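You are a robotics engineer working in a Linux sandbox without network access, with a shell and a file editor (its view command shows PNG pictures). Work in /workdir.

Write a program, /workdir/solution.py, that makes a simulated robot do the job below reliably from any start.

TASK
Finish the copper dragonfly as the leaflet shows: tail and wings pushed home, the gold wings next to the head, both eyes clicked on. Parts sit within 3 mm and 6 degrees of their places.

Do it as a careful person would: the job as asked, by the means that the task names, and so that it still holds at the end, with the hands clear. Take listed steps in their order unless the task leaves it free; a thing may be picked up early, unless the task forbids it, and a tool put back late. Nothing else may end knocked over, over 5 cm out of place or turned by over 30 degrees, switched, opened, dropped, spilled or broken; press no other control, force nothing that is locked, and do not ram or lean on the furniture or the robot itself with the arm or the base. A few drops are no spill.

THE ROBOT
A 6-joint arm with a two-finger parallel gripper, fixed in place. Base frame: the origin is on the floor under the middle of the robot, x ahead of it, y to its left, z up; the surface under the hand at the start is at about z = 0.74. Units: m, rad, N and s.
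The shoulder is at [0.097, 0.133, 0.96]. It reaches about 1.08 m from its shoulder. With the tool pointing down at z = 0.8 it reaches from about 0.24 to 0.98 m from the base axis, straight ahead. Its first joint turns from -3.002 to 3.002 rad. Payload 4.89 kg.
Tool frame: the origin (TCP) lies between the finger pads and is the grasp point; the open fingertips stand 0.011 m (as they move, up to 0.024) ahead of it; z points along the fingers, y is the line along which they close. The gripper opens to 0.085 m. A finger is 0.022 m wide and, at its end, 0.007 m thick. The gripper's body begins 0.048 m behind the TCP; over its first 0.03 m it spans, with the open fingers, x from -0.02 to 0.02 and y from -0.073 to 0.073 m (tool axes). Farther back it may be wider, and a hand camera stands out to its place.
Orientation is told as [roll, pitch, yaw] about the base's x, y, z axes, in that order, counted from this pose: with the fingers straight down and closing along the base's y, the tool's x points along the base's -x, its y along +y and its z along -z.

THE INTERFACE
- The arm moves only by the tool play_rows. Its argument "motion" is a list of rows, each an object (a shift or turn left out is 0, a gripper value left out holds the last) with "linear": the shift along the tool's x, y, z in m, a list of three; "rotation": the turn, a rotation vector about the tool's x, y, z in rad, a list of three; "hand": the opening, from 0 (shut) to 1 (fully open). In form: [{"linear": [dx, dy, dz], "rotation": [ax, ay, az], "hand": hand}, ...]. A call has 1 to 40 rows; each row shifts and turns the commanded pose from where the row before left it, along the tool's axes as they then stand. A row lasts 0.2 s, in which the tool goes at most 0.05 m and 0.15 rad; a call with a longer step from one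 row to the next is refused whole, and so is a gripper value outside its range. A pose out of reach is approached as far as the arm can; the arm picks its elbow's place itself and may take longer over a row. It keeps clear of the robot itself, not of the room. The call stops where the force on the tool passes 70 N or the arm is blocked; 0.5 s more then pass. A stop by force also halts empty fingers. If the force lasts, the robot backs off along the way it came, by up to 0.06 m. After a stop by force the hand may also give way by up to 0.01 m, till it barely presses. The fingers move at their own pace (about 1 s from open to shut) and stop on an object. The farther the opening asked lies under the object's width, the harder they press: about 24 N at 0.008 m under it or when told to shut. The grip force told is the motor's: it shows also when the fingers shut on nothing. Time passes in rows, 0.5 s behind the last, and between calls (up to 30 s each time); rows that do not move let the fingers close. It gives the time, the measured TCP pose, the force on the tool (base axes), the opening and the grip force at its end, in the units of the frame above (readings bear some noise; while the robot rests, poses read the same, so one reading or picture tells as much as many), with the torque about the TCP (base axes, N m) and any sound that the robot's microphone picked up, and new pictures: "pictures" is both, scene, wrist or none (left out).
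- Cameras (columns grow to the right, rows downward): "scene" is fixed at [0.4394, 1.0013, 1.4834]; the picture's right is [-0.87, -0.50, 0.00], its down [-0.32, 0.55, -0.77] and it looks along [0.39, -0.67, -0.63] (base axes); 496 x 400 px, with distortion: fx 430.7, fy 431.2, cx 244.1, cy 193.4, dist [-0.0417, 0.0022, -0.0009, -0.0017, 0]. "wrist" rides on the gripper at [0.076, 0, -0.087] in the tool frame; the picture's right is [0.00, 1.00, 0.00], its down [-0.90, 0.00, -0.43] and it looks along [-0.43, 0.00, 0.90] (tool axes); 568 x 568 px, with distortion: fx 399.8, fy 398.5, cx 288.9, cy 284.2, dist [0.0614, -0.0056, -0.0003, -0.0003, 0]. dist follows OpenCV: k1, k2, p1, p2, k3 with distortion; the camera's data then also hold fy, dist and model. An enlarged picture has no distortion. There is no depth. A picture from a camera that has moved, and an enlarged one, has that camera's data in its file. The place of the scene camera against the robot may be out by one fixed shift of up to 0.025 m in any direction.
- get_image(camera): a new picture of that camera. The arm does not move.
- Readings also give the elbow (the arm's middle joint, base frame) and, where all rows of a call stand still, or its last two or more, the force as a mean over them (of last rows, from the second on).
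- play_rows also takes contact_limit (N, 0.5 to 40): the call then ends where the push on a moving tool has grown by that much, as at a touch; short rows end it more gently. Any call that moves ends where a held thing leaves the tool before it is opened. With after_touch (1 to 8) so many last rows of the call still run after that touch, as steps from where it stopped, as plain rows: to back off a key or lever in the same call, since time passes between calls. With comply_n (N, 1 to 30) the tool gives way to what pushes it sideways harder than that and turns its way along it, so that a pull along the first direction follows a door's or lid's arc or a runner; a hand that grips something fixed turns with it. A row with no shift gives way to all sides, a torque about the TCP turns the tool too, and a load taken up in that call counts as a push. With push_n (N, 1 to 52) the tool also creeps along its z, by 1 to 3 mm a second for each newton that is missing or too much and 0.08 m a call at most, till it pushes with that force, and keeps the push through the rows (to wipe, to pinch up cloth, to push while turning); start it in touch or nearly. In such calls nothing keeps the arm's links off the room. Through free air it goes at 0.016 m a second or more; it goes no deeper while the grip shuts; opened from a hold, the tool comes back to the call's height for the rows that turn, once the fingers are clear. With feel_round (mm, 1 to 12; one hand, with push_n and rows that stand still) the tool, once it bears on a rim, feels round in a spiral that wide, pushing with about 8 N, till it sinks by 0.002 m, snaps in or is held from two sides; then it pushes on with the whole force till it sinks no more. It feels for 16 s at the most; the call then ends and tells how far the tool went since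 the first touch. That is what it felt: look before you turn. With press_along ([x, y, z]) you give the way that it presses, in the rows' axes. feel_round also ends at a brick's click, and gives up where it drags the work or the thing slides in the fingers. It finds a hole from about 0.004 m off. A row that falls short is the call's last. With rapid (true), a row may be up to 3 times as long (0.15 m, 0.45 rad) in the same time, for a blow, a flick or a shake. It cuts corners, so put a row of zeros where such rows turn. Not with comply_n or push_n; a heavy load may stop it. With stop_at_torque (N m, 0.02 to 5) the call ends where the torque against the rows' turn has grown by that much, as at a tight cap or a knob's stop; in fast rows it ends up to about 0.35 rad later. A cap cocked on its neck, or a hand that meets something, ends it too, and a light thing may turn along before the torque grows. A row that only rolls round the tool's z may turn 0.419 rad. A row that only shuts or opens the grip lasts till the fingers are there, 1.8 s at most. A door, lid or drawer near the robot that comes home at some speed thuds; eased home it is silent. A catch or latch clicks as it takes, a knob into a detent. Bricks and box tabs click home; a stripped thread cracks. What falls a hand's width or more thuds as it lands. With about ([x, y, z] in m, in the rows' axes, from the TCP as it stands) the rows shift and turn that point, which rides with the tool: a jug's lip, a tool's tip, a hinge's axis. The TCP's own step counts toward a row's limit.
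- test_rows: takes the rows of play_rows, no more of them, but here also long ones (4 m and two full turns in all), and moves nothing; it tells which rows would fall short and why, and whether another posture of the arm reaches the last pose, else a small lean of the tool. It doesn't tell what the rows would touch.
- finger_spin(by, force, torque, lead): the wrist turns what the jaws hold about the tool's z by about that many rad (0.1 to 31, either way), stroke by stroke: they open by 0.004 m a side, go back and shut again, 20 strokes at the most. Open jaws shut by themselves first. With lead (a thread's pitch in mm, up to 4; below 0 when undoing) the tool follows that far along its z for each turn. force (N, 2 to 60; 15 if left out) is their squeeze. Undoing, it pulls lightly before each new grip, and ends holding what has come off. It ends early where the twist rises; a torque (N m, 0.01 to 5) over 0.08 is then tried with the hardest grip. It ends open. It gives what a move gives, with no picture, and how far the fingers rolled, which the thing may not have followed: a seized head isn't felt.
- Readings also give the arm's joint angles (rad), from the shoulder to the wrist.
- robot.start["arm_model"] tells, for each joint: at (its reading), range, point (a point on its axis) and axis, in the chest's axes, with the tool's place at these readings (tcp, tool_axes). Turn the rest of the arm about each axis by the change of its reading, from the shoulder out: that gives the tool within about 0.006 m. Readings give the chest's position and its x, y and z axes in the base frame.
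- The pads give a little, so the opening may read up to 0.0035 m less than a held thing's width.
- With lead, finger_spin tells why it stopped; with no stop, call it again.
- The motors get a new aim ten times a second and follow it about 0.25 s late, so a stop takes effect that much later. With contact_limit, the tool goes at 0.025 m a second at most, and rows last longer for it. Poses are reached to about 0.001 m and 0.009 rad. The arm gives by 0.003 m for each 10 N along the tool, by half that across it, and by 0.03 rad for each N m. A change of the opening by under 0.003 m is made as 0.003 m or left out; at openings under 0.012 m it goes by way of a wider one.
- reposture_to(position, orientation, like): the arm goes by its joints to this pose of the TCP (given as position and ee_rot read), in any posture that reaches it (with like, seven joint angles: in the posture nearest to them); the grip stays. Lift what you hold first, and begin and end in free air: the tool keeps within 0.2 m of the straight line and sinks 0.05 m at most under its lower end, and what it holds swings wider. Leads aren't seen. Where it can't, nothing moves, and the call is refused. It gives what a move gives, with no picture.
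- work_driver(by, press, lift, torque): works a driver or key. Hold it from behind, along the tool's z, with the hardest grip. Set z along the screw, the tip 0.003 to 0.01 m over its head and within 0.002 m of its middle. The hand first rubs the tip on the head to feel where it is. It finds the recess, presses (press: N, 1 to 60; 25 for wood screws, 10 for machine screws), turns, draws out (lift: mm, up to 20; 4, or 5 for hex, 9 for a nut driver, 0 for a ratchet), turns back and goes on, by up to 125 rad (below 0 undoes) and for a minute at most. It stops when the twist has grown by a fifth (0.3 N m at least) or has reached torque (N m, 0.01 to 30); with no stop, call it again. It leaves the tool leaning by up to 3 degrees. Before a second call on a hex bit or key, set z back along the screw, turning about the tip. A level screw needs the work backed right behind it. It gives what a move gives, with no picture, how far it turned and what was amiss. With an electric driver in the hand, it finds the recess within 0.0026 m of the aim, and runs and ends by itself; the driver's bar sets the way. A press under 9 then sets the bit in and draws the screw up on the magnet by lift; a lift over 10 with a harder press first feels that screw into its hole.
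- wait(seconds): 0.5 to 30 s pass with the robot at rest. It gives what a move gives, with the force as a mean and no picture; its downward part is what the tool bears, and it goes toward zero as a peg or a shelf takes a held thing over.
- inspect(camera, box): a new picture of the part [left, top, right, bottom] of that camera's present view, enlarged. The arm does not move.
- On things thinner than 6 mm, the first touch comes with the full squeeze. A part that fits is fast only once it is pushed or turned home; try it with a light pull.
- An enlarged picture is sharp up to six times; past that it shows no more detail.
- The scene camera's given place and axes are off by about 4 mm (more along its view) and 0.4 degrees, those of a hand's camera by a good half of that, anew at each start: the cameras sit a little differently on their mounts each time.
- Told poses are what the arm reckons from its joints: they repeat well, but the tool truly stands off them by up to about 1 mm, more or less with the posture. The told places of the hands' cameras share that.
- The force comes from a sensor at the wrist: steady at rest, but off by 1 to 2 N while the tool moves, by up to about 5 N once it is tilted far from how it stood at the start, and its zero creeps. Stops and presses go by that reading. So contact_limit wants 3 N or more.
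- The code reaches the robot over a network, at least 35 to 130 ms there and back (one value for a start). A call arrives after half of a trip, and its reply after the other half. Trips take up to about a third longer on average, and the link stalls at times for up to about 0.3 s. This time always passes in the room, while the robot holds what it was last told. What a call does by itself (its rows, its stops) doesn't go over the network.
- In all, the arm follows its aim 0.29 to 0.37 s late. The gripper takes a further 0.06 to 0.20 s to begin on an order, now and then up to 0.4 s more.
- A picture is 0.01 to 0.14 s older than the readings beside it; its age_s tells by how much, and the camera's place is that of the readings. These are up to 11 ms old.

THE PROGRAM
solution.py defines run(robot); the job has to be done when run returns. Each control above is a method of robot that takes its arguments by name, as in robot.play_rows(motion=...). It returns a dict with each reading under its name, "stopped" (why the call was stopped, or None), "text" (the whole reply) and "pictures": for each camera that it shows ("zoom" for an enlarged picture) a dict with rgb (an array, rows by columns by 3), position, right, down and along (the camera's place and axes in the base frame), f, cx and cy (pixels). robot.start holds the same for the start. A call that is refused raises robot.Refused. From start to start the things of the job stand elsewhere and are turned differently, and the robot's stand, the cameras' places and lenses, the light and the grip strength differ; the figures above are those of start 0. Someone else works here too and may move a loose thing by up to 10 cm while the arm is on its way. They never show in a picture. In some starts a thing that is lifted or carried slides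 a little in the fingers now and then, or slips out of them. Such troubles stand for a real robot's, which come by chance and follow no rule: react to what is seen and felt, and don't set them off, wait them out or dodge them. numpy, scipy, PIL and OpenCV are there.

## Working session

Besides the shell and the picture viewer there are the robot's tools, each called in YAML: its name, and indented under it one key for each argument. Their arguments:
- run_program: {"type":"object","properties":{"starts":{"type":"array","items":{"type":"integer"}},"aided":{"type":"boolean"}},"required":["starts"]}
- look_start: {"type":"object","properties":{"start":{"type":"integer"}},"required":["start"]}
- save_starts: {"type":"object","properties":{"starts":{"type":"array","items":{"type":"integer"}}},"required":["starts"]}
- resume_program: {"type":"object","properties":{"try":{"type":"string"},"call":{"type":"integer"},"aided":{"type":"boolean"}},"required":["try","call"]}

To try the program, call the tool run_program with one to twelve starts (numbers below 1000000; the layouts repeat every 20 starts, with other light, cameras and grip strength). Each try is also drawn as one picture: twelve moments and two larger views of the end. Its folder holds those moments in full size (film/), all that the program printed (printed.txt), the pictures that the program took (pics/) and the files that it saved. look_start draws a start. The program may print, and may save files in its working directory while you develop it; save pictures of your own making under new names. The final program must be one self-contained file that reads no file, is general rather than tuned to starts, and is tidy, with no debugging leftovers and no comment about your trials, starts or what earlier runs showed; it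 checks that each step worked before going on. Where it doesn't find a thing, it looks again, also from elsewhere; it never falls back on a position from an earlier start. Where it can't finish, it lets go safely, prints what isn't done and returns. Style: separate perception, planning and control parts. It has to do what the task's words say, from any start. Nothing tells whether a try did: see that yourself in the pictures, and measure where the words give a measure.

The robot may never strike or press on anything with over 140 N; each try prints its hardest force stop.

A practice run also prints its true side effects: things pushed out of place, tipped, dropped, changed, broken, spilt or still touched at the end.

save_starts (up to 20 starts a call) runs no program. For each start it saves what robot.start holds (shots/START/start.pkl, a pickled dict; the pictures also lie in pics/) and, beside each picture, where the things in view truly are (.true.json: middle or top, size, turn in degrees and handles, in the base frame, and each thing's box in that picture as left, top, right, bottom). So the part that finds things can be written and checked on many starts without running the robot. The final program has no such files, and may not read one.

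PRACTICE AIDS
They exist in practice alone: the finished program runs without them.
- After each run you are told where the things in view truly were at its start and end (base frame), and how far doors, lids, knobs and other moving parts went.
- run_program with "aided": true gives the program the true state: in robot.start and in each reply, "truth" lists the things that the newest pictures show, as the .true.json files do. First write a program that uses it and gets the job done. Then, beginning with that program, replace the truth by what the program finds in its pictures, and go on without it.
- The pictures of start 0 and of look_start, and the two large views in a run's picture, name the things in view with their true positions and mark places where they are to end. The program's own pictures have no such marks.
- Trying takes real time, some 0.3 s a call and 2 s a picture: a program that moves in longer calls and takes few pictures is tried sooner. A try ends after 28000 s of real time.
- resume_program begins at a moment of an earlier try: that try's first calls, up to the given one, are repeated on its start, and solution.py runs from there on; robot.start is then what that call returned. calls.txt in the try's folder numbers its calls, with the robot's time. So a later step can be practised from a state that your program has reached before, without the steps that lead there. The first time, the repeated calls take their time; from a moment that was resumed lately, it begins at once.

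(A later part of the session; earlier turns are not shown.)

```bash
cd /workdir && cat src/45_scene.py src/50_plan.py
```

```text
class Scene:
    """What is known about the things on the table."""

    def __init__(self):
        self.table, self.table_middle = TABLE_HEIGHT, None
        self.body = None     # its pose
        self.fitted = {}     # for each step begun, the pose of its part in the body's frame
        self.loose = []      # the parts that lie about
        self.boards, self.leaflets = [], []
        self.clearings = np.zeros((0, 3))

    def pose_of(self, step):
        """Where the step's part is, or will be."""
        return self.body @ self.fitted[step] if step in self.fitted else self.seat_of(step)

    def seat_of(self, step):
        return (self.pose_of(step.on) if step.on else self.body) @ step.seat

    def standing_off(self, step, pose):
        """How far a part at this pose is from home, along the seat's axis."""
        return apply(inv(self.seat_of(step)), pose[:3, 3]) @ step.kind.axis

    def engaged(self, step, pose):
        """Whether a part at this pose is in line with the step's seat and at least half way home."""
        aside = np.cross(apply(inv(self.seat_of(step)) @ pose, step.kind.lead), step.kind.axis)
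        return -3 * MM < self.standing_off(step, pose) < step.kind.depth / 2 and np.linalg.norm(aside) < 3 * MM

    def fitted_to(self, body, without=None):
        """The exact shapes of the fitted parts, if the body had this pose."""
        return [(step.kind.shape, body @ pose) for step, pose in self.fitted.items() if step is not without]

    def dragonfly(self, without=None):
        return [(shape, self.body) for shape in (BODY, REED, STONE)] + self.fitted_to(self.body, without)

    def coloured(self):
        """The known things that might be taken for a missing part."""
        return ([(BODY, self.body), (REED, self.body)] + self.fitted_to(self.body) + self.leaflets
                + [(part.kind.bulk, part.pose) for part in self.loose])

    def obstacles(self, without=None):
        things = self.boards + self.leaflets + ([] if self.body is None else [(BODY_BULK, self.body)])
        things += [(step.kind.bulk, self.pose_of(step)) for step in self.fitted if step is not without]
        return things + [(part.kind.bulk, part.pose) for part in self.loose if part is not without]

    def from_edge(self, points):
        """How far points lie within the table's edges."""
        return (TABLE_SIZE / 2 - np.abs(points[..., :2] - self.table_middle)).min(-1)

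    def levels(self, spot, margin):
        """The heights of the surfaces that a thing near the spot may lie on."""
        slabs = [(BOARD, pose, BOARD_HEIGHT) for _, pose in self.boards] + [(STONE, self.body, STONE_HEIGHT)]
        beyond = [(np.abs(apply(inv(pose), spot)) - shape.corners.max(0))[:2].max() for shape, pose, _ in slabs]
        heights = {height for (_, _, height), gap in zip(slabs, beyond) if gap < margin}
        return [self.table + height for height in (heights | {0} if min(beyond) > -margin else heights)]

    def attitudes(self, kind, spot):
        """The ways a part may be lying near the spot, in every turn about the vertical."""
        lying = [frame(Z * level) @ rest for level in self.levels(spot, 0.03) for rest in kind.rests]
        if kind.racked:
            lying.append(frame(Z * (self.table + RACK_HEIGHT)))
        return [turn(Z * yaw * DEG) @ pose for pose in lying for yaw in range(0, 360, 4 if kind.racked else 12)]

    def enter(self, part):
        """Notes a part that was found, on a seat or loose; false if it is known already."""
        if any(np.linalg.norm(part.middle - apply(pose, shape.middle)) < 0.01 for shape, pose in
               self.fitted_to(self.body) + [(other.kind.shape, other.pose) for other in self.loose]
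               if shape is part.kind.shape):
            return False
        for step in STEPS:
            if step.kind is part.kind and self.engaged(step, part.pose):
                self.fitted[step] = inv(self.body) @ self.seat_of(step)
                return True
        self.loose.append(part)
        return True

    def settled(self, kind, pose):
        """A small part's pose, set right onto the surface if it all but rests there."""
        middle = apply(pose, kind.shape.middle)
        for level, rest, symmetry in itertools.product(self.levels(middle, 0.01), kind.rests, kind.symmetries):
            up, drop = (pose @ symmetry @ inv(rest))[:3, 2], middle[2] - level - apply(rest, kind.shape.middle)[2]
            if not kind.racked and abs(drop) < 2.5 * MM and np.linalg.norm(up - Z) * kind.size < 5 * MM:
                return frame(-Z * drop) @ about(middle, swing(up, Z)) @ pose
        return pose


def tumbled(kind, cloud, count=900):
    """The attitudes in which a part stays best within a cloud of points, whatever it leans on."""
    heights = np.linspace(-1, 1, int(100 + 8e4 * kind.size ** 2))
    azimuths = np.arange(len(heights)) * np.pi * (3 - np.sqrt(5))
    directions = np.c_[np.sqrt(1 - heights[:, None] ** 2) * np.c_[np.cos(azimuths), np.sin(azimuths)], heights]
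    points = kind.shape.corners[kind.shape.corners @ kind.axis > -MM]  # tabs and pins are of plain brass
    middle = (points.min(0) + points.max(0)) / 2
    points = points[np.unique(np.floor(points * 9 / kind.size), axis=0, return_index=True)[1]]
    aims = np.array([frame(cloud.mean(0)) @ swing(kind.axis, direction) for direction in directions])
    rolls = np.array([turn(kind.axis * spin * DEG) @ frame(kind.axis * slide - middle)
                      for spin in range(0, 360 // len(kind.symmetries), 20)
                      for slide in ((-0.02, -0.005, 0.01) if kind.racked else (0,))])
    poses = (aims[:, None] @ rolls).reshape(-1, 4, 4)
    outside = cKDTree(cloud).query(points @ poses[:, :3, :3].swapaxes(1, 2) + poses[:, None, :3, 3],
                                   distance_upper_bound=0.015)[0]
    return poses[np.argsort(np.minimum(outside, 0.015).mean(1))[:count]]


def recognise(kind, views, attitudes, spot, screens):
    """The pose of a part that lies near the spot: from one view first, then fitted to all."""
    flat = [refine(kind.shape, guess.pose, views[:1], (4, 4, 2, 2, 2, 5), 5 * MM, screens=screens)
            for guess in propose(kind.shape, views[0], attitudes, spot, 0.03, screens, count=6)]
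    fits = []
    for fit in sorted(flat, key=lambda fit: -fit.score)[:3]:
        middle = apply(fit.pose, kind.shape.middle)
        ray = unit(middle - views[0].camera[:3, 3])
        for shift in (0, 8 * MM, -8 * MM):
            fits.append(refine(kind.shape, frame(ray * shift) @ fit.pose, views, (4, 4, 5, 8, 8, 5), 6 * MM,
                               screens=screens))
            if fits[-1].score > SURE:
                return fits[-1]
    return best_of(fits)


def fit_in_hand(part, view, drift, screens):
    """The pose of a held part, which may have slid along `drift`, swung or, if it is round, rolled between the pads."""
    tool, kind = view.tool, part.kind
    pivot, pose = apply(tool, PINCH), tool @ part.pose
    axes = (tool @ turn(Y * np.arctan2(drift @ tool[:3, 0], drift @ tool[:3, 2])))[:3, :3]

    def attempt(start, spread, shape=kind.close_up or kind.shape):
        return refine(shape, start, [view], spread, 3 * MM, axes, pivot, screens)

    best = unmoved = attempt(pose, (0.2, 1, 1.5, 0.5, 0.5 if kind.snaps else 3, 1))
    changes = itertools.product(either_way(*range(5, 61, 5)), [0] if kind.racked else either_way(8), range(-4, 17, 4))
    for swung, rolled, slid in sorted(changes, key=np.linalg.norm):
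        if best.score > SURE:
            break
        rotvec = (axes[:, 1] * swung + pose[:3, 2] * rolled) * DEG
        fit = attempt(frame(axes[:, 2] * slid * MM) @ about(pivot, turn(rotvec)) @ pose,
                      (0.3 + abs(swung) / 20, 1, 3, 2, 3, 2), kind.shape)
        if fit.score > 0.4:
            fit = attempt(fit.pose, (0.3, 1, 2, 2, 3, 2))
        if fit.score > max(best.score, FOUND, unmoved.score + 0.1 + 0.004 * np.hypot(swung, slid)):
            best = fit
    return Fit(inv(tool) @ best.pose, best.score)


# ======================================================================================
# Planning
# ======================================================================================

class Trouble(Exception):
    """A step could not be planned or did not work."""


class Misheld(Trouble):
    """A part sits in the fingers in a way that is of no use."""


class NoWay(Trouble):
    """The arm can't get where it is wanted."""


class Lost(Trouble):
    """A part is not to be seen, or lies where the hand can't get at it."""


class Kinematics:
    """The six-joint arm in its elbow-up posture, with the lengths that the robot reports."""

    def __init__(self, start):
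        model = start["arm_model"]
        point, axis = np.array(model["point"]), np.array(model["axis"])
        self.shoulder = point[0] + start["chest position"]
        self.upper = np.linalg.norm(np.cross(point[3] - point[1], axis[1]))
        self.fore = np.linalg.norm(np.cross(point[4] - point[3], axis[1]))
        self.aside = (point[5] - point[0]) @ axis[1]
        self.wrist = abs((point[6] - point[5]) @ axis[5])
        self.hand = (model["tcp"] - point[5]) @ axis[6]
        limits = np.delete(model["range"], 2, axis=0)
        self.low = np.maximum(limits[:, 0] + 0.12, [-9, -9, 0.2, -9, 0.5, -9])
        self.high = np.minimum(limits[:, 1] - 0.12, [9, 9, 9, 9, np.pi - 0.5, 9])

    def joints(self, tool):
        """The joint angles for a pose of the tool, or None if it is out of reach."""
        z = tool[:3, 2]
        centre = tool[:3, 3] - self.hand * z - self.shoulder
        radius = np.hypot(*centre[:2])
        if radius < 2 * self.aside:
            return None
        pan = heading(centre) - np.arcsin(self.aside / radius)
        out, left = np.array([np.cos(pan), np.sin(pan), 0]), np.array([-np.sin(pan), np.cos(pan), 0])
        pitch = np.arctan2(-z[2], z @ out)
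        link = out * np.sin(pitch) + Z * np.cos(pitch)
        ahead, up = (centre - self.wrist * link) @ out, (centre - self.wrist * link)[2]
        cosine = (ahead ** 2 + up ** 2 - self.upper ** 2 - self.fore ** 2) / (2 * self.upper * self.fore)
        if abs(cosine) > 1:
            return None
        elbow = np.arccos(cosine)
        lift = np.arctan2(ahead, up) - np.arctan2(self.fore * np.sin(elbow), self.upper + self.fore * cosine)
        q = np.array([pan, lift, elbow, lift + elbow + np.pi / 2 - pitch, np.arccos(z @ left),
                      np.arctan2(tool[:3, 1] @ link, -tool[:3, 0] @ link)])
        return q if (q > self.low).all() and (q < self.high).all() else None

    def posture(self, q):
        """The tool's pose at these joint angles, and spheres that cover the forearm and wrist."""
        out, left = np.array([np.cos(q[0]), np.sin(q[0]), 0]), np.array([-np.sin(q[0]), np.cos(q[0]), 0])
        pitch = q[1] + q[2] - q[3] + np.pi / 2
        upper, fore, link, square = (out * np.sin(a) + Z * np.cos(a)
                                     for a in (q[1], q[1] + q[2], pitch, pitch + np.pi / 2))
        elbow = self.shoulder + self.upper * upper
        wrist = elbow + self.fore * fore
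        corner = wrist + self.aside * left
        z = square * np.sin(q[4]) + left * np.cos(q[4])
        y = left * np.sin(q[4]) - square * np.cos(q[4])
        tool = frame(corner + self.wrist * link + self.hand * z, np.array([-link, y, z]).T) @ turn(Z * q[5])
        centres = np.vstack([np.linspace(elbow, wrist, 10), np.linspace(wrist - 0.03 * left, corner, 5),
                             np.linspace(corner - 0.03 * link, corner + self.wrist * link, 4)])
        return tool, np.c_[centres, np.full(len(centres), 0.058)]

    def strain(self, tool):
        """Grows from 0 as a pose within reach nears the end of any joint's range."""
        q = self.joints(tool)
        return 4 * np.clip(0.2 - np.minimum(q - self.low, self.high - q), 0, 1).sum()


def straight(start, goal, stride=0.02, sweep=0.13):
    """Poses along the straight way from start to goal, the start left out."""
    shift, rotvec = goal[:3, 3] - start[:3, 3], rotvec_of(inv(start) @ goal)
    count = int(max(np.linalg.norm(shift) / stride, np.linalg.norm(rotvec) / sweep)) + 1
    return [frame(shift * t) @ start @ turn(rotvec * t) for t in np.arange(1, count + 1) / count]


def backed(tool, length):
    """The pose drawn back along the fingers."""
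    return tool @ frame(-Z * length)


class Space:
    """What the arm has to keep clear of, and the ways that lead through it.

    A load is a table of spheres (x, y, z, radius) in the tool's frame: the hand and what it holds.
    """

    SKY = 0.205  # over this height nothing but the leaflet is in the way, wherever things are put

    def __init__(self, kinematics, table, obstacles):
        self.kinematics, self.table, self.obstacles = kinematics, table, obstacles
        solids = [np.array([[0, 0, 1, -table]])]
        solids += [planes @ inv(pose) for shape, pose in obstacles for planes in shape.planes]
        self.planes = np.vstack(solids)
        self.firsts = np.cumsum([0] + [len(planes) for planes in solids[:-1]])

    def including(self, obstacles):
        return Space(self.kinematics, self.table, self.obstacles + obstacles)

    def room(self, spheres):
        """For each sphere, the gap to the nearest obstacle."""
        heights = spheres[:, :3] @ self.planes[:, :3].T + self.planes[:, 3]
        return np.maximum.reduceat(heights, self.firsts, axis=1).min(1) - spheres[:, 3]

    def room_for(self, kind, pose):
        return self.room(np.c_[apply(pose, kind.skin), np.zeros(len(kind.skin))]).min()

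    def clearance(self, tool, load):
        """The least gap around the arm and its load; -1 if the pose is out of reach."""
        q = self.kinematics.joints(tool)
        if q is None:
            return -1.0
        carried = np.c_[apply(tool, load[:, :3]), load[:, 3]]
        return self.room(np.vstack([carried, self.kinematics.posture(q)[1]])).min()

    def altitude(self, tool, load):
        return (apply(tool, load[:, :3])[:, 2] - load[:, 3]).min() - self.table

    def raised(self, tool, rise):
        """The pose lifted, and drawn in toward the shoulder as far as the reach asks."""
        inward = unit((self.kinematics.shoulder - tool[:3, 3]) * (1, 1, 0))
        for draw in np.arange(0, 0.2, 0.01):
            pose = frame(inward * draw + Z * max(rise, 0)) @ tool
            if self.kinematics.joints(pose) is not None:
                return pose
        return None

    def way_up(self, tool, load, altitude, margin=0.012):
        """A way from a pose up to an altitude on which the clearance widens to the margin."""
        gap = self.clearance(tool, load)
        asides = [np.array([np.cos(a), np.sin(a), 0.25]) for a in np.arange(8) * np.pi / 4]
        detours = [0 * Z, *(-tool[:3, 2] * d for d in (0.05, 0.12)), *(a * d for d in (0.04, 0.09) for a in asides)]
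        for detour in detours:
            via = frame(detour) @ tool
            top = self.raised(via, altitude - self.altitude(via, load))
            if top is not None:
                path = [tool] + straight(tool, via, 0.015) + straight(via, top, 0.015)
                if all(self.clearance(pose, load) > min(margin, gap - MM + 0.05 * distance(pose, tool))
                       for pose in path):
                    return path
        return None

    def sweep(self, start, goal):
        """Poses from start to goal with every joint turning evenly, so that none meets its end."""
        a, b = self.kinematics.joints(start), self.kinematics.joints(goal)
        turning = max(np.abs(b - a).max(), abs(b[0] - a[0] - b[5] + a[5]))
        count = int(max(distance(start, goal) / 0.03, turning / 0.11)) + 1
        return [self.kinematics.posture(q)[0] for q in np.linspace(a, b, count + 1)[1:]]

    def route(self, start, goal, load, low=False):
        """The way up from the start, and the way on to the goal: over everything, or if so wished low down."""
        heights = [(0.02, 0.06), (0.02, 0.11)] if low else []
        heights += itertools.product((0.012, 0.003), self.SKY + np.array([0.01, 0.05, 0.1, 0.18]))
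        if self.clearance(goal, load) > 0:
            for margin, altitude in heights:
                up, down = (self.way_up(end, load, altitude, margin) for end in (start, goal))
                if up and down:
                    across = self.sweep(up[-1], down[-1])
                    if all(self.altitude(pose, load) > min(self.SKY, altitude - 0.01)
                           and self.clearance(pose, load) > margin for pose in across):
                        return up, across + down[::-1]
        raise NoWay("there is no clear way for the arm")


def facing(mount, azimuth, elevation):
    """The tool's attitude in which the camera sees along this bearing just over the fingers."""
    dip = elevation - 0.2
    along = np.array([np.cos(azimuth) * np.cos(dip), np.sin(azimuth) * np.cos(dip), -np.sin(dip)])
    right = np.array([-np.sin(azimuth), np.cos(azimuth), 0])
    return np.c_[right, np.cross(along, right), along] @ mount[:3, :3].T


def facings(mount, azimuth, elevation):
    """Attitudes round the wished bearing, each with the cost of straying from it."""
    return [(abs(spin) + 3 * abs(dip), facing(mount, azimuth + spin, elevation + dip))
            for spin in np.arange(-6, 6) * 30 * DEG for dip in (0, -0.2, -0.4, -0.6, 0.2) if elevation + dip > 0.25]


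def choose_viewpoint(space, load, mount, attitudes, marks, away, screens, in_hand, earlier):
    """The free pose, in one of the attitudes, that best shows the marks from a side unlike the earlier views'."""
    target, options = marks.mean(0), []
    bearings = [(0, (0, -0.2, 1)), (0.2, (0, -0.38, 1)), (0.3, (0.38, -0.33, 1)), (0.3, (-0.38, -0.33, 1))]
    for (cost, axes), (extra, bearing), back in itertools.product(attitudes, bearings, (0, 0.04, 0.08, 0.15)):
        sight = axes @ apply(mount, unit(bearing) * (away + back))
        options.append((cost + extra + 8 * back, frame(target - sight, axes)))
    best, best_cost = None, np.inf
    for cost, tool in sorted(options, key=lambda option: option[0]):
        if cost > best_cost:
            break
        cost += 15 * max(Space.SKY - space.altitude(tool, load), 0)
        if cost < best_cost and space.clearance(tool, load) > 0.02:
            things = screens + [(shape, tool @ pose) for shape, pose in in_hand]
            eye = (tool @ mount)[:3, 3]
            cost += 12 * screened(things, eye, marks).mean() + space.kinematics.strain(tool)
            for view in earlier:
                cost += 10 * max(0.5 - np.linalg.norm(unit(eye - target) - unit(view.camera[:3, 3] - target)), 0)
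            if cost < best_cost:
                best, best_cost = tool, cost
    if best is None:
        raise NoWay("there is no free place to look from")
    return best
```

```bash
cd /workdir && cat src/60_moves.py src/70_arm.py
```

```text
HOVER = 35 * MM     # how far behind its grasp the open hand waits
LIFT = 30 * MM      # how far a part is raised straight up from where it lies
RUN_UP = 16 * MM    # how far from its seat a part is lined up with it
REGRASP = 3.0       # the cost of setting a part down on its way


# Ways to set the hand askew on a part that it can't meet squarely, the mildest first: swings and tips in degrees.
SQUARE = [(0, 0)]
ASKEW = [list(itertools.product(either_way(*swings), either_way(*tips)))[1:]
         for swings, tips in (((14,), (12,)), ((14, 28, 42), (12, 24, 36)))]


@dataclass
class Hold:
    """A way to have the hand on a part in a certain place."""
    grasp: Grasp
    pose: np.ndarray  # the part's, with the symmetry that suits the grasp
    tool: np.ndarray
    opening: float
    leave: np.ndarray  # the shift with which the part is taken from there, or brought there in reverse
    cost: float


def set_askew(tool, width, swung, tipped):
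    """The tool swung about the vertical and tipped toward one jaw, and by how much its lower finger then sinks."""
    turned = turn(Z * swung * DEG) @ turn(unit(np.cross(tool[:3, 1], Z)) * tipped * DEG)
    skewed = about(apply(tool, PINCH), turned) @ tool
    return skewed, max(abs(skewed[2, 1]) - abs(tool[2, 1]), 0) * (width / 2 + 8 * MM)


def ways_on(space, kind, pose, leave, grasp, skews):
    """The holds with one grasp for which the hand has room, and the part too as the jaws square it up."""
    skews = [skew for skew in skews if grasp.squares_up or abs(skew[0]) < 20]
    leeway = min(space.room_for(kind, pose), 0) - 5 * MM
    for symmetry, (swung, tipped) in itertools.product(kind.symmetries, skews):
        width = grasp.width + 25 * MM * np.tan(abs(swung) * DEG) + 10 * MM * np.tan(abs(tipped) * DEG)
        tool, sunk = set_askew(pose @ symmetry @ grasp.tool, width, swung, tipped)
        tool, tilt = frame(Z * sunk) @ tool, np.arccos(np.clip(-tool[2, 2], -1, 1))
        if (tilt > 1.6 or sunk > 4 * MM or any(space.kinematics.joints(p) is None for p in (tool, frame(leave) @ tool))
                or swung and space.room_for(kind, tool @ inv(grasp.tool)) < leeway):
            continue
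        for play, narrow in ((12 * MM, 0), (7 * MM, 0.5)):
            opening = min(width + play, FULL_GAP)
            gap = space.clearance(backed(tool, 6 * MM), hand_spheres(opening))
            if gap > 1.5 * MM and space.clearance(tool, hand_spheres(opening)) > 0:
                cost = (grasp.cost + 2 * min(grasp.lean ** 2, 1) + tilt ** 2 + narrow + np.hypot(swung, tipped) / 10
                        + 2.5 * max(1 - gap / (6 * MM), 0) + sunk / MM + space.kinematics.strain(tool))
                yield Hold(grasp, pose @ symmetry, tool, opening, leave, cost)
            if abs(gap) > 5 * MM:
                break


def find_holds(space, kind, pose, leave, grasp_list, skews=SQUARE):
    """For each grasp that can be had on a part at this pose, the best hold that the hand can get to and leave."""
    holds, with_part = {}, space.including([(kind.bulk, pose)])
    for grasp in grasp_list:
        for hold in sorted(ways_on(space, kind, pose, leave, grasp, skews), key=lambda hold: hold.cost)[:4]:
            hand = hand_spheres(hold.opening)
            if (all(with_part.clearance(p, hand) > 0 for p in straight(hold.tool, backed(hold.tool, HOVER), 0.01))
                    and all(space.clearance(p, hand) > 0 for p in straight(hold.tool, frame(leave) @ hold.tool, 0.01))
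                    and all(space.way_up(p, hand, Space.SKY, 0.006)
                            for p in (backed(hold.tool, HOVER), frame(leave) @ hold.tool))):
                holds[grasp] = hold
                break
    return holds


def seat_holds(space, kind, seat, grasp_list):
    """Holds for pushing a part home; a push wants a firm grasp that leans little."""
    holds = find_holds(space, kind, seat, seat[:3, :3] @ kind.axis * (kind.depth + RUN_UP), grasp_list)
    return {grasp: replace(hold, cost=hold.cost + grasp.cost ** 2 + 5 * min(grasp.lean ** 2, 1))
            for grasp, hold in holds.items()}


def cheapest(holds, onward):
    """The least sum of a hold's cost and the cost of going on with its grasp, and that grasp."""
    return min(((hold.cost + onward[grasp].cost, grasp) for grasp, hold in holds.items() if grasp in onward),
               key=lambda pair: pair[0], default=(np.inf, None))


@dataclass
class Move:
    """Taking a part up, to be set down again at `stopover` or else brought to its seat."""
    part: Part
    pick: Hold
    stopover: Hold
    cost: float


class Planner:
    """Chooses how each part gets from where it lies to its seat."""

    def __init__(self, kinematics, scene):
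        self.kinematics, self.scene = kinematics, scene
        self.failures = Counter()  # how often each grasp has gone amiss

    def space(self, without=None, before=None):
        """The space as it is, or as it will be once the steps before the given one are done."""
        scene = self.scene
        coming = [step for step in STEPS[:STEPS.index(before)] if step not in scene.fitted] if before else []
        return Space(self.kinematics, scene.table,
                     scene.obstacles(without) + [(step.kind.bulk, scene.pose_of(step)) for step in coming])

    def free_spots(self, part=None, count=3):
        """Roomy places on the table, near the part (else the body) and well away from the table's edges."""
        scene = self.scene
        spots = scene.clearings[scene.from_edge(scene.clearings) > 0.08]
        space = Space(self.kinematics, 0, self.space(part, STEPS[-1]).obstacles)
        room = np.min([space.room(np.c_[spots + Z * height, np.zeros(len(spots))]) for height in (0.02, 0.16)], axis=0)
        radius = np.linalg.norm((spots - self.kinematics.shoulder)[:, :2], axis=1)
        cost = (20 * np.maximum(0.12 - room, 0) + 8 * np.maximum(np.abs(radius - 0.65) - 0.13, 0)
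                + 6 * np.maximum(0.28 - scene.from_edge(spots), 0)
                + np.linalg.norm(spots - (part.middle if part else scene.body[:3, 3]), axis=1))
        chosen = []
        for index in np.argsort(cost):
            if room[index] > 0.05 and all(np.linalg.norm(spots[index] - other) > 0.09 for other in chosen):
                chosen.append(spots[index])
        return chosen[:count]

    def stopovers(self, part, step, picks, seats):
        """For each grasp, where best to set the part down, costed with the rest of its way."""
        kind, space = part.kind, self.space(part, step)
        attitudes = [yaw @ kind.rests[0] for yaw in spins_about(Z, 1 if kind.snaps else 8)]
        if part.pose[2, :3] @ kind.rests[0][2, :3] < 0.95:
            attitudes += [yaw @ berth for yaw in spins_about(Z, 8) for berth in kind.berths]
        onward = {}
        for spot in self.free_spots(part):
            places = [find_holds(space, kind, frame(spot) @ attitude, Z * LIFT, kind.grasps) for attitude in attitudes]
            for following in (seats, onward):
                for holds, (rest_of_way, _) in zip(places, [cheapest(holds, following) for holds in places]):
                    for grasp, hold in holds.items():
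                        cost = hold.cost + REGRASP + rest_of_way
                        if cost < (onward[grasp].cost - 0.3 if grasp in onward else np.inf):
                            onward[grasp] = replace(hold, cost=cost)
            if onward.keys() & picks.keys():
                break
        return onward

    def picks(self, space, part, askew=ASKEW):
        """The holds for taking a part up, with makeshifts if need be; those that have failed before cost more."""
        kind = part.kind
        holds = find_holds(space, kind, part.pose, Z * LIFT, kind.grasps)
        for skews, lift in itertools.product([SQUARE, *askew], (LIFT, LIFT / 4)):
            if all(self.failures[grasp] or grasp.cost >= LAST_RESORT for grasp in holds):
                holds = find_holds(space, kind, part.pose, Z * lift, [*kind.grasps, *kind.makeshifts], skews) | holds
        return {grasp: replace(hold, cost=hold.cost + self.failures[grasp]) for grasp, hold in holds.items()}

    def move(self, part, step, early=False):
        """The first leg of the part's cheapest way to the step's seat.

        With `early`, a leg to a stopover is made now, and all else when it is the step's turn.
        """
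        kind, later = part.kind, self.space(part, step)
        seats = seat_holds(later, kind, self.scene.seat_of(step), kind.grasps)
        picks = self.picks(later, part, [] if early else ASKEW)
        cost, grasp = cheapest(picks, seats)
        best = Move(part, picks.get(grasp), None, cost)
        if not seats or cost <= REGRASP + min(hold.cost for hold in seats.values()):
            return best
        if early:
            picks = self.picks(self.space(part), part)
        stopovers = self.stopovers(part, step, picks, seats) if picks else {}
        cost, grasp = cheapest(picks, stopovers)
        if cost < best.cost:
            return Move(part, picks[grasp], stopovers[grasp], cost)
        if picks and not best.pick:
            pick = min(picks.values(), key=lambda hold: hold.cost)
            return Move(part, pick, self.resting_hold(kind, pick.grasp), 10 * REGRASP)
        return best

    def moves(self, kind, early=False):
        """The moves for the open steps of one kind, with like parts shared out at the least cost."""
        steps = [step for step in STEPS if step.kind is kind and step not in self.scene.fitted]
        parts = [part for part in self.scene.loose if part.kind is kind]
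        table = {(part, step): self.move(part, step, early) for part in parts for step in steps}
        return min(([table[pair] for pair in zip(order, steps)] for order in itertools.permutations(parts)),
                   key=lambda moves: sum(min(move.cost, 900 - 100 * k) for k, move in enumerate(moves)))

    def resting_hold(self, kind, grasp):
        """How to lay down a part, however it sits in the hand; at worst it topples as it is let go."""
        space, spots = self.space(), self.free_spots()
        hanging = resting(kind.shape, rotvec_of(turn(Y * np.pi) @ inv(grasp.tool)) / DEG)
        for drop, rest, spot in itertools.product(np.array([0, 5, 12, 24]) * MM, kind.rests + [hanging], spots):
            holds = [hold for yaw in spins_about(Z, 8) for hold in
                     find_holds(space, kind, frame(spot + Z * drop) @ yaw @ rest, Z * LIFT, [grasp]).values()
                     if hold.tool[2, 2] < -0.4]
            if holds:
                return min(holds, key=lambda hold: hold.cost)
        raise Trouble(f"there is nowhere to lay the {kind.name} down")


# ======================================================================================
# Control
# ======================================================================================

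class Arm:
    """The robot's calls, in terms of poses in the base frame."""

    TOOL_DOWN = np.diag([-1.0, 1.0, -1.0])

    def __init__(self, robot):
        self.robot = robot
        self.held = None  # the part in the hand, its pose in the tool's frame
        self.heard = ""
        self.read(robot.start)
        self.aim = self.tool
        self.lens = robot.start["pictures"]["wrist"]
        self.mount = inv(self.tool) @ camera_pose(self.lens)
        self.mount_error, self.camera_shift = np.eye(4), np.eye(4)

    @property
    def load(self):
        hand = hand_spheres(round(self.gap, 3))
        if self.held is None:
            return hand
        skin = apply(self.held.pose, self.held.kind.skin)
        return np.vstack([hand, np.c_[skin, np.zeros(len(skin))]])

    @property
    def in_hand(self):
        """The shapes that ride in front of the camera, with their poses in the tool's frame."""
        return [(finger_shape(self.gap), np.eye(4))] + ([(self.held.kind.shape, self.held.pose)] if self.held else [])

    def read(self, reply):
        axes = Rotation.from_euler("xyz", reply["ee_rot"]).as_matrix() @ self.TOOL_DOWN
        self.tool = frame(reply["position"], axes)
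        self.force, self.gap = np.array(reply["wrist_force"]), reply["finger_gap"]
        self.heard += "".join(line for line in reply.get("text", "").splitlines() if line.startswith("heard"))
        return reply

    def play(self, rows, poses, **options):
        """Plays rows that lead through the poses, keeping track of the pose that the robot aims at."""
        gap = self.gap
        stopped = self.read(self.robot.play_rows(motion=rows, **options))["stopped"] or ""
        self.aim = poses[-1]
        if "row's line" in stopped:
            line = [pose for a, b in zip(poses, poses[1:]) for pose in straight(a, b, 0.3 * MM, 0.003)]
            self.aim = min(line, key=lambda pose: np.linalg.norm((pose - self.tool) * (0.03, 0.03, 0.03, 1)))
        elif stopped:
            self.aim = self.tool
        if self.held and ("left the tool" in stopped or self.gap < min(3 * MM, gap - 3 * MM)):
            name = self.held.kind.name
            if self.read(self.robot.wait(seconds=1.5))["finger_gap"] > 3 * MM:
                raise Misheld(f"the {name} has all but slipped out of the fingers")
            self.held = None
            raise Trouble(f"the {name} slipped out of the fingers")
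        return bool(stopped)

    def follow(self, path, **options):
        """Takes the tool through the poses; true if the robot stopped on the way."""
        poses, rows = [self.aim], []
        for goal in path:
            for pose in straight(poses[-1], goal, 0.048, 0.145):
                step = inv(poses[-1]) @ pose
                row = np.r_[step[:3, 3], rotvec_of(step)].round(4)  # the robot takes no finer rows
                if np.abs(row).max() > 1.5e-4:
                    rows.append({"linear": row[:3].tolist(), "rotation": row[3:].tolist()})
                    poses.append(rigid(poses[-1] @ twist(row)))
        return any(self.play(rows[k:k + 40], poses[k:k + 41], **options) for k in range(0, len(rows), 40))

    def travel(self, path, **options):
        """Follows a path through free air."""
        stopped, miss = self.follow(path, **options), distance(self.aim, self.tool)
        if not stopped and (miss > 2 * MM or np.linalg.norm(rotvec_of(inv(self.aim) @ self.tool)) > 0.015):
            self.aim = self.tool
        if stopped or miss > 0.01:
            raise Trouble("a move was cut short")

    def go(self, space, goal, low=False):
        """Goes to the goal, feeling its way wherever it is not over everything."""
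        up, onward = space.route(self.aim, goal, self.load, low)
        high = list(itertools.takewhile(lambda pose: space.altitude(pose, self.load) > Space.SKY, onward))
        self.travel(up + high)
        self.travel(onward[len(high):], contact_limit=6)

    def slide(self, goal, stride=0.015, **options):
        return self.follow(straight(self.aim, goal, stride), **options)

    def settle(self, goal, point):
        """In free air, goes to the goal and nudges the given point of the tool right onto its place."""
        self.travel(straight(self.aim, goal, 0.005), contact_limit=6)
        for _ in range(3):
            miss = apply(goal, point) - apply(self.tool, point)
            if np.linalg.norm(miss) < 0.5 * MM:
                break
            self.follow([frame(0.7 * miss) @ self.aim])

    def grip(self, gap):
        self.play([{"hand": float(np.clip(gap / FULL_GAP, 0, 1))}], [self.aim] * 2)

    def release(self, opening):
        self.held = None
        self.grip(opening)

    def adjust_camera(self, mount_error, views):
        """Allows for the error in the mounting, and for a fixed shift between the told places of camera and tool."""
        cameras = [view.camera @ mount_error for view in views]
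        terms = np.vstack([np.c_[view.tool[:3, :3], -np.eye(3)] for view in views])
        offsets = np.concatenate([(camera - view.tool)[:3, 3] for camera, view in zip(cameras, views)])
        self.mount_error, self.camera_shift = mount_error, frame(np.linalg.lstsq(terms, offsets, rcond=None)[0][3:])
        self.mount = inv(views[0].tool) @ self.camera_shift @ cameras[0]

    def view(self, picture):
        return View(picture, self.camera_shift @ camera_pose(picture) @ self.mount_error, self.tool, self.in_hand)

    def look(self):
        return self.view(self.robot.get_image(camera="wrist")["pictures"]["wrist"])

    def look_at(self, points, margin):
        """An enlarged view of the points and a margin around them."""
        seen = apply(inv(self.tool @ self.mount), np.atleast_2d(points))
        depth = np.maximum(seen[:, 2:], 0.03)
        pixels = seen[:, :2] / depth * self.lens["f"] + (self.lens["cx"], self.lens["cy"])
        width = min(self.lens["rgb"].shape[:2])
        pad = margin / depth * self.lens["f"]
        low, high = np.clip([(pixels - pad).min(0), (pixels + pad).max(0)], 0, width)
        side = int(np.clip((high - low).max(), width / 6, width))
        left, top = map(int, np.clip((low + high - side) / 2, 0, width - side))
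        reply = self.robot.inspect(camera="wrist", box=[left, top, left + side, top + side])
        return self.view(reply["pictures"]["zoom"])
```

```bash
cd /workdir && cat src/75_scout.py src/80_job.py
```

```text
class Scout:
    """Carries the wrist camera about and keeps the scene up to date."""

    # Rounds of wide views: the radius and azimuth of the middle of each, and the camera's elevation.
    ROUNDS = [[(0.68, -0.25, 1.33), (0.68, 0.3, 1.33), (0.68, 0.85, 1.33),
               (0.95, 0.65, 1.12), (0.95, 0.25, 1.12), (0.95, -0.15, 1.12)],
              [(0.85, -0.5, 1.3), (0.55, 0.0, 1.4), (0.55, 0.6, 1.4), (0.85, 1.0, 1.3),
               (0.9, 0.5, 1.3), (0.9, 0.05, 1.3), (0.8, 0.25, 0.9)]]

    def __init__(self, arm, scene, planner):
        self.arm, self.scene, self.planner = arm, scene, planner
        self.table_colour = None
        self.calibrated = False

    def bearings(self, spot, aside, elevation):
        return facings(self.arm.mount, heading(spot) + aside, elevation)

    def move_to_see(self, marks, attitudes, away, screens=(), earlier=()):
        arm, space = self.arm, self.planner.space()
        arm.go(space, choose_viewpoint(space, arm.load, arm.mount, attitudes, marks, away,
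                                       list(screens), arm.in_hand, earlier))

    # ---- The whole table ----

    def survey(self, stations):
        views = []
        for radius, azimuth, elevation in stations:
            spot = np.array([radius * np.cos(azimuth), radius * np.sin(azimuth), self.scene.table])
            self.move_to_see(spot[None], self.bearings(spot, 0, elevation), 0.6)
            views.append(self.arm.look())
        survey = Survey(views, self.scene.table, self.table_colour)
        self.table_colour = survey.table_colour
        return survey

    def missing(self, kind):
        """How many parts of a kind are not accounted for."""
        parts = self.scene.loose + ([self.arm.held] if self.arm.held else [])
        return (sum(step.kind is kind and step not in self.scene.fitted for step in STEPS)
                - sum(part.kind is kind for part in parts))

    def take_stock(self):
        """Finds everything afresh, with a second round of views for what the first one misses."""
        scene = self.scene
        for number, stations in enumerate(self.ROUNDS):
            survey = self.survey(stations)
            if number == 0:
                scene.loose, scene.clearings = list(filter(survey.confirms, scene.loose)), survey.clearings(0.06)
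                scene.leaflets, scene.boards = survey.leaflets(), survey.boards(scene.boards)
                scene.table_middle, body_found = survey.table_middle(), False
            body_found = body_found or any(self.find_body(spot) for spot in survey.bodies() if scene.from_edge(spot) > 0)
            if body_found:
                for kind in (TAIL, GREEN_WING, GOLD_WING, HEAD, EYE):
                    self.find_parts(kind, survey)
                if not any(self.missing(step.kind) for step in STEPS):
                    return
        if not body_found:
            raise Trouble("the body is not to be seen")

    # ---- The body and what is fitted to it ----

    def body_view(self, pose, attitudes, margin):
        marks = apply(pose, BODY.centres)
        self.move_to_see(marks, attitudes, 0.2)
        return self.arm.look_at(marks, margin)

    def find_body(self, spot):
        scene = self.scene
        view = self.body_view(frame(spot), self.bearings(spot, 0, 1.35), 0.05)
        attitudes = [frame(Z * spot[2]) @ spin for spin in spins_about(Z, 60)]
        fit = spot_body(view, attitudes, spot, scene.fitted_to)
        if fit.score > LIKELY and not self.calibrated:
            views = [view] + [self.body_view(fit.pose, self.bearings(spot, aside, elevation), 0.025)
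                              for aside, elevation in ((1.5, 1.1), (0, 0.65), (-1.5, 1.1))]
            fit, error = calibrate(fit.pose, views)
            if fit.score < SURE:
                return False
            self.arm.adjust_camera(error, views)
            fit.pose, self.calibrated = self.arm.camera_shift @ fit.pose, True
            scene.table = fit.pose[2, 3] - BODY_HEIGHT
        if fit.score > LIKELY:
            scene.body = fit.pose
        return fit.score > LIKELY

    def track_body(self, view):
        scene = self.scene
        fit = track(BODY, scene.body, view, (3, 3, 0.3, 0.02, 0.02, 2), scene.fitted_to(scene.body))
        if fit.score < LIKELY:
            raise Trouble("the body is not where it was")
        scene.body = fit.pose

    def track_fitted(self, step, view, lifts=(0,)):
        """Measures a fitted part, which may stand off its seat by about any of the lifts."""
        scene, kind = self.scene, step.kind
        seat, along = scene.seat_of(step), np.abs(kind.axis)
        spread, fits = np.r_[0.1 + 2 * along, kind.play], []
        for lift in lifts:
            fits.append(refine(kind.shape, seat @ frame(kind.axis * lift), [view], spread, 2.5 * MM,
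                               seat[:3, :3], seat[:3, 3], scene.dragonfly(without=step)))
            if fits[-1].score > SURE:
                break
        if best_of(fits).score > LIKELY:
            scene.fitted[step] = rigid(inv(scene.body) @ best_of(fits).pose)
        return best_of(fits).score > LIKELY

    def sight_seat(self, step, tool):
        """Measures the step's seat from above, with the hand turned as it will be there."""
        body = self.scene.body
        attitudes = [(0, tool[:3, :3])] + [(cost + 2, axes) for cost, axes in self.bearings(body[:3, 3], 0, 1.3)]
        view = self.body_view(body, attitudes, 0.03)
        self.track_body(view)
        if step.on and not self.track_fitted(step.on, view):
            raise Trouble(f"the {step.on.name} is not on its seat")

    def inspect(self, steps):
        """Measures how the steps' parts sit: wings and tail from above, head and eyes from low down."""
        scene = self.scene
        for upright, group in itertools.groupby(steps, lambda step: step.kind.axis[2] > 0):
            unseen = list(group)
            for aside in (0, 0.8):
                if upright:
                    attitudes = facings(self.arm.mount, heading(-scene.body[:3, 0]) + aside, 0.65)
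                    attitudes = [(cost + 8 * max(-axes[2, 2] - 0.8, 0), axes) for cost, axes in attitudes]
                else:
                    attitudes = self.bearings(scene.body[:3, 3], aside, 1.35)
                view = self.body_view(scene.body, attitudes, 0.035 if upright else 0.055)
                self.track_body(view)
                unseen = [step for step in unseen
                          if not self.track_fitted(step, view, np.arange(0, step.kind.depth + MM, 3 * MM))]
                if not unseen:
                    break
            for step in unseen:
                del scene.fitted[step]
            if unseen:
                raise Trouble(f"the {unseen[0].name} is not on its seat")

    # ---- Loose parts ----

    def part_view(self, marks, aside, elevation, margin, earlier=()):
        self.move_to_see(marks, self.bearings(marks.mean(0), aside, elevation), 0.33,
                         self.scene.dragonfly() + self.scene.leaflets, earlier)
        return self.arm.look_at(marks, margin)

    def find_part(self, kind, spot):
        """Looks near the spot for a part of this kind, at rest or else leaning, and enters it in the scene."""
        scene, views = self.scene, []

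        def look(centre, aside, elevation):
            marks = centre + box(1, 1, (0,)) * max(kind.size / 3, 0.03)
            views.append(self.part_view(marks, aside, elevation, kind.size * 0.45 + 0.015, views))
            return Survey(views, scene.table, self.table_colour)

        def judged(fit):
            return fit if survey.confirms(Part(kind, fit.pose)) else Fit(fit.pose, 0.0)

        look(spot, 0, 1.35)
        survey = look(spot, 0.8, 0.95)
        fit = judged(recognise(kind, views, scene.attitudes(kind, spot), spot, scene.dragonfly()))
        cloud = survey.cloud(kind, spot, scene.coloured()) if fit.score < SURE else []
        if len(cloud) > 100:
            survey = look(cloud.mean(0), -0.8, 1.0)
            cloud = survey.cloud(kind, cloud.mean(0), scene.coloured())
            for order in (views[::-1], views):
                if len(cloud) > 100 and fit.score < SURE:
                    leaning = recognise(kind, order, tumbled(kind, cloud), cloud.mean(0), scene.dragonfly())
                    fit = best_of([fit, judged(leaning)])
        return fit.score > FOUND and scene.enter(Part(kind, scene.settled(kind, fit.pose)))

    def find_parts(self, kind, survey):
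        scene, tried = self.scene, []
        while self.missing(kind) and len(tried) < 5:
            spots = survey.spots(kind.colour, 0.03 if kind.racked else 0.015, scene.coloured(), scene.body[:3, 3])
            spots = [spot for spot in spots
                     if scene.from_edge(spot) > 0 and all(np.linalg.norm(spot - other) > 0.025 for other in tried)]
            if not spots:
                break
            tried.append(spots[0])
            with suppress(NoWay):
                self.find_part(kind, spots[0])

    def track_part(self, part, view):
        """Corrects a loose part's pose by a view."""
        fit = track(part.kind.shape, part.pose, view, (3, 3, 0.5, 0.5, 0.5, 2), self.scene.dragonfly())
        if fit.score < LIKELY:
            self.scene.loose.remove(part)
            raise Trouble(f"the {part.kind.name} is not where it was")
        part.pose = fit.pose

    def track_held(self, view, drift):
        arm = self.arm
        bare = copy.copy(view)
        bare.hand = view.hand[:1]
        fit = fit_in_hand(arm.held, bare, drift, [(BODY, self.scene.body)])
        if fit.score > 0.45:
            arm.held.pose = rigid(fit.pose)
            view.hand = bare.hand + [(arm.held.kind.shape, arm.tool @ fit.pose)]
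        return fit.score > 0.45

    def look_in_hand(self, *others, drift=-Z):
        """Measures the held part, which has most likely moved along `drift`; the view takes in the other points too."""
        arm = self.arm
        view = arm.look_at(np.vstack([apply(arm.tool @ arm.held.pose, arm.held.kind.skin), *others]), 0.018)
        if not self.track_held(view, drift):
            raise Misheld(f"the {arm.held.kind.name} is not to be made out in the fingers")
        return view


class Job:
    """Works through the leaflet's steps, checking each and starting over from what it sees."""

    HOME = 1.3 * MM   # a part that stands off its seat by less is home
    ATTEMPTS = 16     # how many are made at one step; a search in vain counts as four

    def __init__(self, robot):
        self.arm, self.scene, self.troubles = Arm(robot), Scene(), (Trouble, robot.Refused)
        self.planner = Planner(Kinematics(robot.start), self.scene)
        self.scout = Scout(self.arm, self.scene, self.planner)
        self.snapped = set()
        self.doubt = Trouble("nothing is known yet")  # why the scene can't be trusted, or None

    # ---- Taking and laying down ----

    def close_on(self, part, hold, space):
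        """Brings the open hand onto a part, correcting by a last look from close by, and grips it."""
        arm = self.arm
        arm.grip(hold.opening)
        arm.go(self.planner.space(), backed(hold.tool, HOVER))
        part.pose = hold.pose
        if part in self.scene.loose:
            self.scout.track_part(part, arm.look_at(apply(part.pose, part.kind.skin), 0.015))
        tool = part.pose @ inv(hold.pose) @ hold.tool
        if space.clearance(tool, hand_spheres(hold.opening)) < -2 * MM:
            tool = frame(apply(tool, PINCH) - apply(hold.tool, PINCH)) @ hold.tool  # no room to turn the hand
        arm.settle(backed(tool, 0.022), Z * 0.02)
        arm.slide(backed(arm.aim, -0.022), 2.5 * MM, contact_limit=4)
        if distance(arm.tool, tool) > 3.5 * MM:
            raise Trouble(f"the fingers met something on the way to the {part.kind.name}")
        arm.grip(0)
        if not hold.grasp.width - 3 * MM < arm.gap < hold.opening - 4 * MM:
            arm.grip(hold.opening)
            raise Trouble(f"the fingers did not close on the {part.kind.name} as they should")
        in_hand = inv(arm.tool) @ part.pose
        if hold.grasp.squares_up:
            in_hand = about(PINCH, swing((in_hand @ hold.grasp.tool)[:3, 1], Y)) @ in_hand
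        arm.held = Part(part.kind, rigid(frame(-Y * apply(in_hand @ hold.grasp.tool, PINCH)) @ in_hand))

    def take(self, move):
        arm, part = self.arm, move.part
        self.scout.track_part(part, self.scout.part_view(apply(part.pose, part.kind.skin), 0, 1.35, 0.02))
        self.close_on(part, move.pick, self.planner.space(part))
        self.scene.loose.remove(part)
        arm.travel(straight(arm.aim, frame(move.pick.leave) @ arm.aim, 0.005), contact_limit=8)
        self.scout.look_in_hand()

    def let_go(self, opening):
        self.arm.release(opening)
        self.arm.travel(straight(self.arm.aim, backed(self.arm.aim, HOVER), 0.005), contact_limit=5)

    def lower(self, free_way=0.0):
        """Lowers the held part until it or the hand touches, the first stretch briskly, and lets go."""
        arm = self.arm
        floor = frame(-Z * (self.planner.space().altitude(arm.aim, hand_spheres(round(arm.gap, 3))) + 0.012)) @ arm.aim
        if not (arm.slide(frame(-Z * free_way) @ arm.aim, 0.005, contact_limit=5) or arm.slide(floor, MM, contact_limit=3)):
            raise Trouble(f"there is no table under the {arm.held.kind.name}")
        self.let_go(max(arm.gap + 0.012, 0.045))

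    def set_down(self, hold, free_way=0.0):
        """Lowers the held part onto the table and sees how it has come to lie."""
        kind = self.arm.held.kind
        self.lower(free_way)
        if not self.scout.find_part(kind, apply(hold.pose, kind.shape.middle)):
            raise Trouble(f"the {kind.name} did not stay where it was laid")

    def lay_down(self, hold):
        """Sets the held part down as planned, allowing for how it really sits in the fingers."""
        arm, space = self.arm, self.planner.space()

        def above():
            tool = hold.pose @ inv(arm.held.pose)
            if space.clearance(frame(Z * 8 * MM) @ tool, arm.load) <= 0:
                raise Misheld(f"the {arm.held.kind.name} has turned in the fingers")
            return frame(Z * LIFT) @ tool

        arm.go(space, above(), low=True)
        self.scout.look_in_hand()
        arm.travel(straight(arm.aim, above(), 0.005), contact_limit=5)
        self.set_down(hold, LIFT - 8 * MM)

    def put_aside(self):
        """Sets the held part down in the open, however it may hang in the fingers."""
        arm = self.arm
        hold = self.planner.resting_hold(arm.held.kind, self.present_grasp())
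        arm.go(self.planner.space(), frame(Z * 0.8 * arm.held.kind.size) @ hold.tool)
        self.set_down(hold)

    # ---- Fitting ----

    def present_grasp(self):
        return Grasp(inv(self.arm.held.pose), round(self.arm.gap, 3))

    def seat_hold(self, step):
        grasp = self.present_grasp()
        holds = seat_holds(self.planner.space(step), step.kind, self.scene.seat_of(step), [grasp])
        if not holds:
            raise Misheld(f"the {step.name} can't be fitted as it sits in the fingers")
        return holds[grasp]

    def push(self, step):
        """Pushes the held part along its seat's axis until it resists; true if it has gone in."""
        arm, scene, kind = self.arm, self.scene, step.kind
        axis = scene.seat_of(step)[:3, :3] @ kind.axis
        goal = frame(-axis * (scene.standing_off(step, arm.tool @ arm.held.pose) + 0.012)) @ arm.aim
        arm.heard = ""
        arm.slide(goal, MM, contact_limit=5 if kind.snaps else 7)
        if abs(scene.standing_off(step, arm.tool @ arm.held.pose)) > self.HOME:
            self.scout.look_in_hand(drift=axis)
        gone_in = "snap" in arm.heard or scene.engaged(step, arm.tool @ arm.held.pose)
        if gone_in and kind.snaps:
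            arm.slide(goal, MM, contact_limit=15)
            if "snap" in arm.heard:
                self.snapped.add(step)
        return gone_in

    def insert(self, step):
        """Brings the held part to its seat and pushes it home."""
        arm, scene, scout, kind = self.arm, self.scene, self.scout, step.kind
        self.snapped.discard(step)
        scout.sight_seat(step, self.seat_hold(step).tool)
        scout.look_in_hand()
        hold = self.seat_hold(step)
        symmetry = inv(scene.seat_of(step)) @ hold.pose

        def before_seat(gap, aside=(0, 0)):
            shift = kind.axis * (kind.depth + gap) + (aside[0] * Y + aside[1] * np.cross(kind.axis, Y)) * MM
            return scene.seat_of(step) @ symmetry @ frame(shift) @ inv(arm.held.pose)

        arm.go(self.planner.space(), before_seat(RUN_UP))
        for aside in ((0, 0), (0, 1.5), (0, -1.5), (1.5, 0), (-1.5, 0)):
            arm.travel(straight(arm.aim, before_seat(8 * MM), 0.005), contact_limit=6)
            scout.track_body(scout.look_in_hand(apply(scene.body, BODY.centres)))
            arm.settle(before_seat(4 * MM, aside), apply(arm.held.pose, kind.lead))
            lined_up, gone_in = arm.aim, False
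            try:
                gone_in = self.push(step)
            finally:
                if not gone_in:
                    arm.slide(lined_up, 0.005, contact_limit=12)
            if gone_in:
                scene.fitted[step] = inv(scene.body) @ scene.seat_of(step)
                return self.let_go(hold.opening)
        raise Misheld(f"the {step.name} does not go in")

    def push_again(self, step):
        """Takes hold of a part that stands off its seat and pushes it on."""
        part, space = Part(step.kind, self.scene.pose_of(step)), self.planner.space(step)
        holds = find_holds(space, part.kind, part.pose, np.zeros(3), part.kind.grasps)
        if not holds:
            raise Trouble(f"the {step.name} is out of the fingers' reach")
        hold = min(holds.values(), key=lambda hold: hold.cost)
        self.close_on(part, hold, space)
        try:
            self.push(step)
        finally:
            self.let_go(hold.opening)

    def press(self, step):
        """Presses on top of an eye with the shut fingers."""
        arm, space = self.arm, self.planner.space(step)
        top = apply(self.scene.pose_of(step), Z * step.kind.shape.corners[:, 2].max())
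        tools = [frame(top) @ spin @ turn(Y * (np.pi + lean * DEG)) @ frame((np.sign(lean) * 0.006, 0, -fingertip(0)))
                 for lean in either_way(12, 24) for spin in spins_about(Z, 12)]
        tool = next((tool for tool in tools if min(space.clearance(frame(Z * height) @ tool, hand_spheres(0))
                                                   for height in (-0.001, 0.03)) > 4 * MM), None)
        if tool is None:
            raise Trouble(f"the {step.name} is out of the fingers' reach")
        arm.grip(0)
        arm.go(self.planner.space(), frame(Z * 0.012) @ tool)
        if arm.slide(frame(-Z * 0.02) @ tool, MM, contact_limit=24):
            self.snapped.add(step)
        arm.travel([frame(Z * 0.025) @ tool])

    # ---- The whole job ----

    def is_done(self, step):
        return (step in self.scene.fitted and self.scene.standing_off(step, self.scene.pose_of(step)) < self.HOME
                and (step in self.snapped or not step.kind.snaps))

    def open_steps(self):
        return [step for step in STEPS if not self.is_done(step)]

    def carry(self, move, step=None):
        """Makes one leg of a part's way; a grasp that goes amiss is less welcome next time."""
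        try:
            self.take(move)
            if move.stopover:
                self.lay_down(move.stopover)
            else:
                self.insert(step)
        except Trouble:
            self.planner.failures[move.pick.grasp] += 1
            raise

    def make_way(self):
        """Moves out the small parts that the wings would make hard to reach."""
        for kind in (HEAD, EYE):
            for _ in range(4):
                move = next((move for move in self.planner.moves(kind, early=True) if move.stopover), None)
                if move is None:
                    break
                self.carry(move)

    def advance(self, step):
        if step in self.scene.fitted:
            (self.press if step.kind.snaps else self.push_again)(step)
        elif self.arm.held:
            self.insert(step)
        else:
            moves = self.planner.moves(step.kind)
            if not moves or moves[0].pick is None:
                self.scene.loose = [part for part in self.scene.loose if part.kind is not step.kind]
                raise Lost(f"the {step.name} is {'out of reach' if moves else 'not to be seen'}")
            self.carry(moves[0], step)
        if step in self.scene.fitted:
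            last = step is STEPS[-1] or not self.open_steps()
            self.scout.inspect([other for other in STEPS if other in self.scene.fitted
                                and (last or other.kind.axis @ step.kind.axis > 0)])

    def start_over(self):
        """Finds out anew how everything stands."""
        arm = self.arm
        self.rise()
        if arm.held and isinstance(self.doubt, Misheld):
            self.put_aside()
        if not arm.held:
            arm.grip(FULL_GAP)
        self.scout.take_stock()
        self.scout.inspect([step for step in STEPS if step in self.scene.fitted])
        due = [step.kind for step in self.open_steps()[:1] if step not in self.scene.fitted]
        if arm.held and arm.held.kind not in due:
            self.put_aside()
        if not arm.held and any(step.kind.racked for step in self.open_steps()):
            self.make_way()

    def rise(self):
        arm, space = self.arm, self.planner.space()
        way = space.way_up(arm.aim, arm.load, Space.SKY + 0.04, 0.003)
        arm.travel(way or straight(arm.aim, backed(arm.aim, HOVER)), contact_limit=8)

    def work(self):
        attempts = Counter()
        while self.doubt or self.open_steps():
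            step = (self.open_steps() or [None])[0]
            attempts[step] += 1
            if attempts[step] > self.ATTEMPTS:
                return
            try:
                if self.doubt:
                    self.start_over()
                    self.doubt = None
                if self.open_steps():
                    self.advance(self.open_steps()[0])
            except self.troubles as trouble:
                print(f"Looking again, as {trouble}.")
                self.doubt = trouble
                attempts[step] += 3 * isinstance(trouble, Lost)

    def finish(self):
        """Frees the hand, takes it clear and tells what is left to do."""
        for way_to_let_go in (self.put_aside, self.lower):
            if self.arm.held:
                with suppress(*self.troubles):
                    way_to_let_go()
        with suppress(*self.troubles):
            self.rise()
        left = [step.name for step in self.open_steps()]
        print("Not done: " + ", ".join(left) + "." if left else "The dragonfly is finished.")


def run(robot):
    job = Job(robot)
    job.work()
    job.finish()
```

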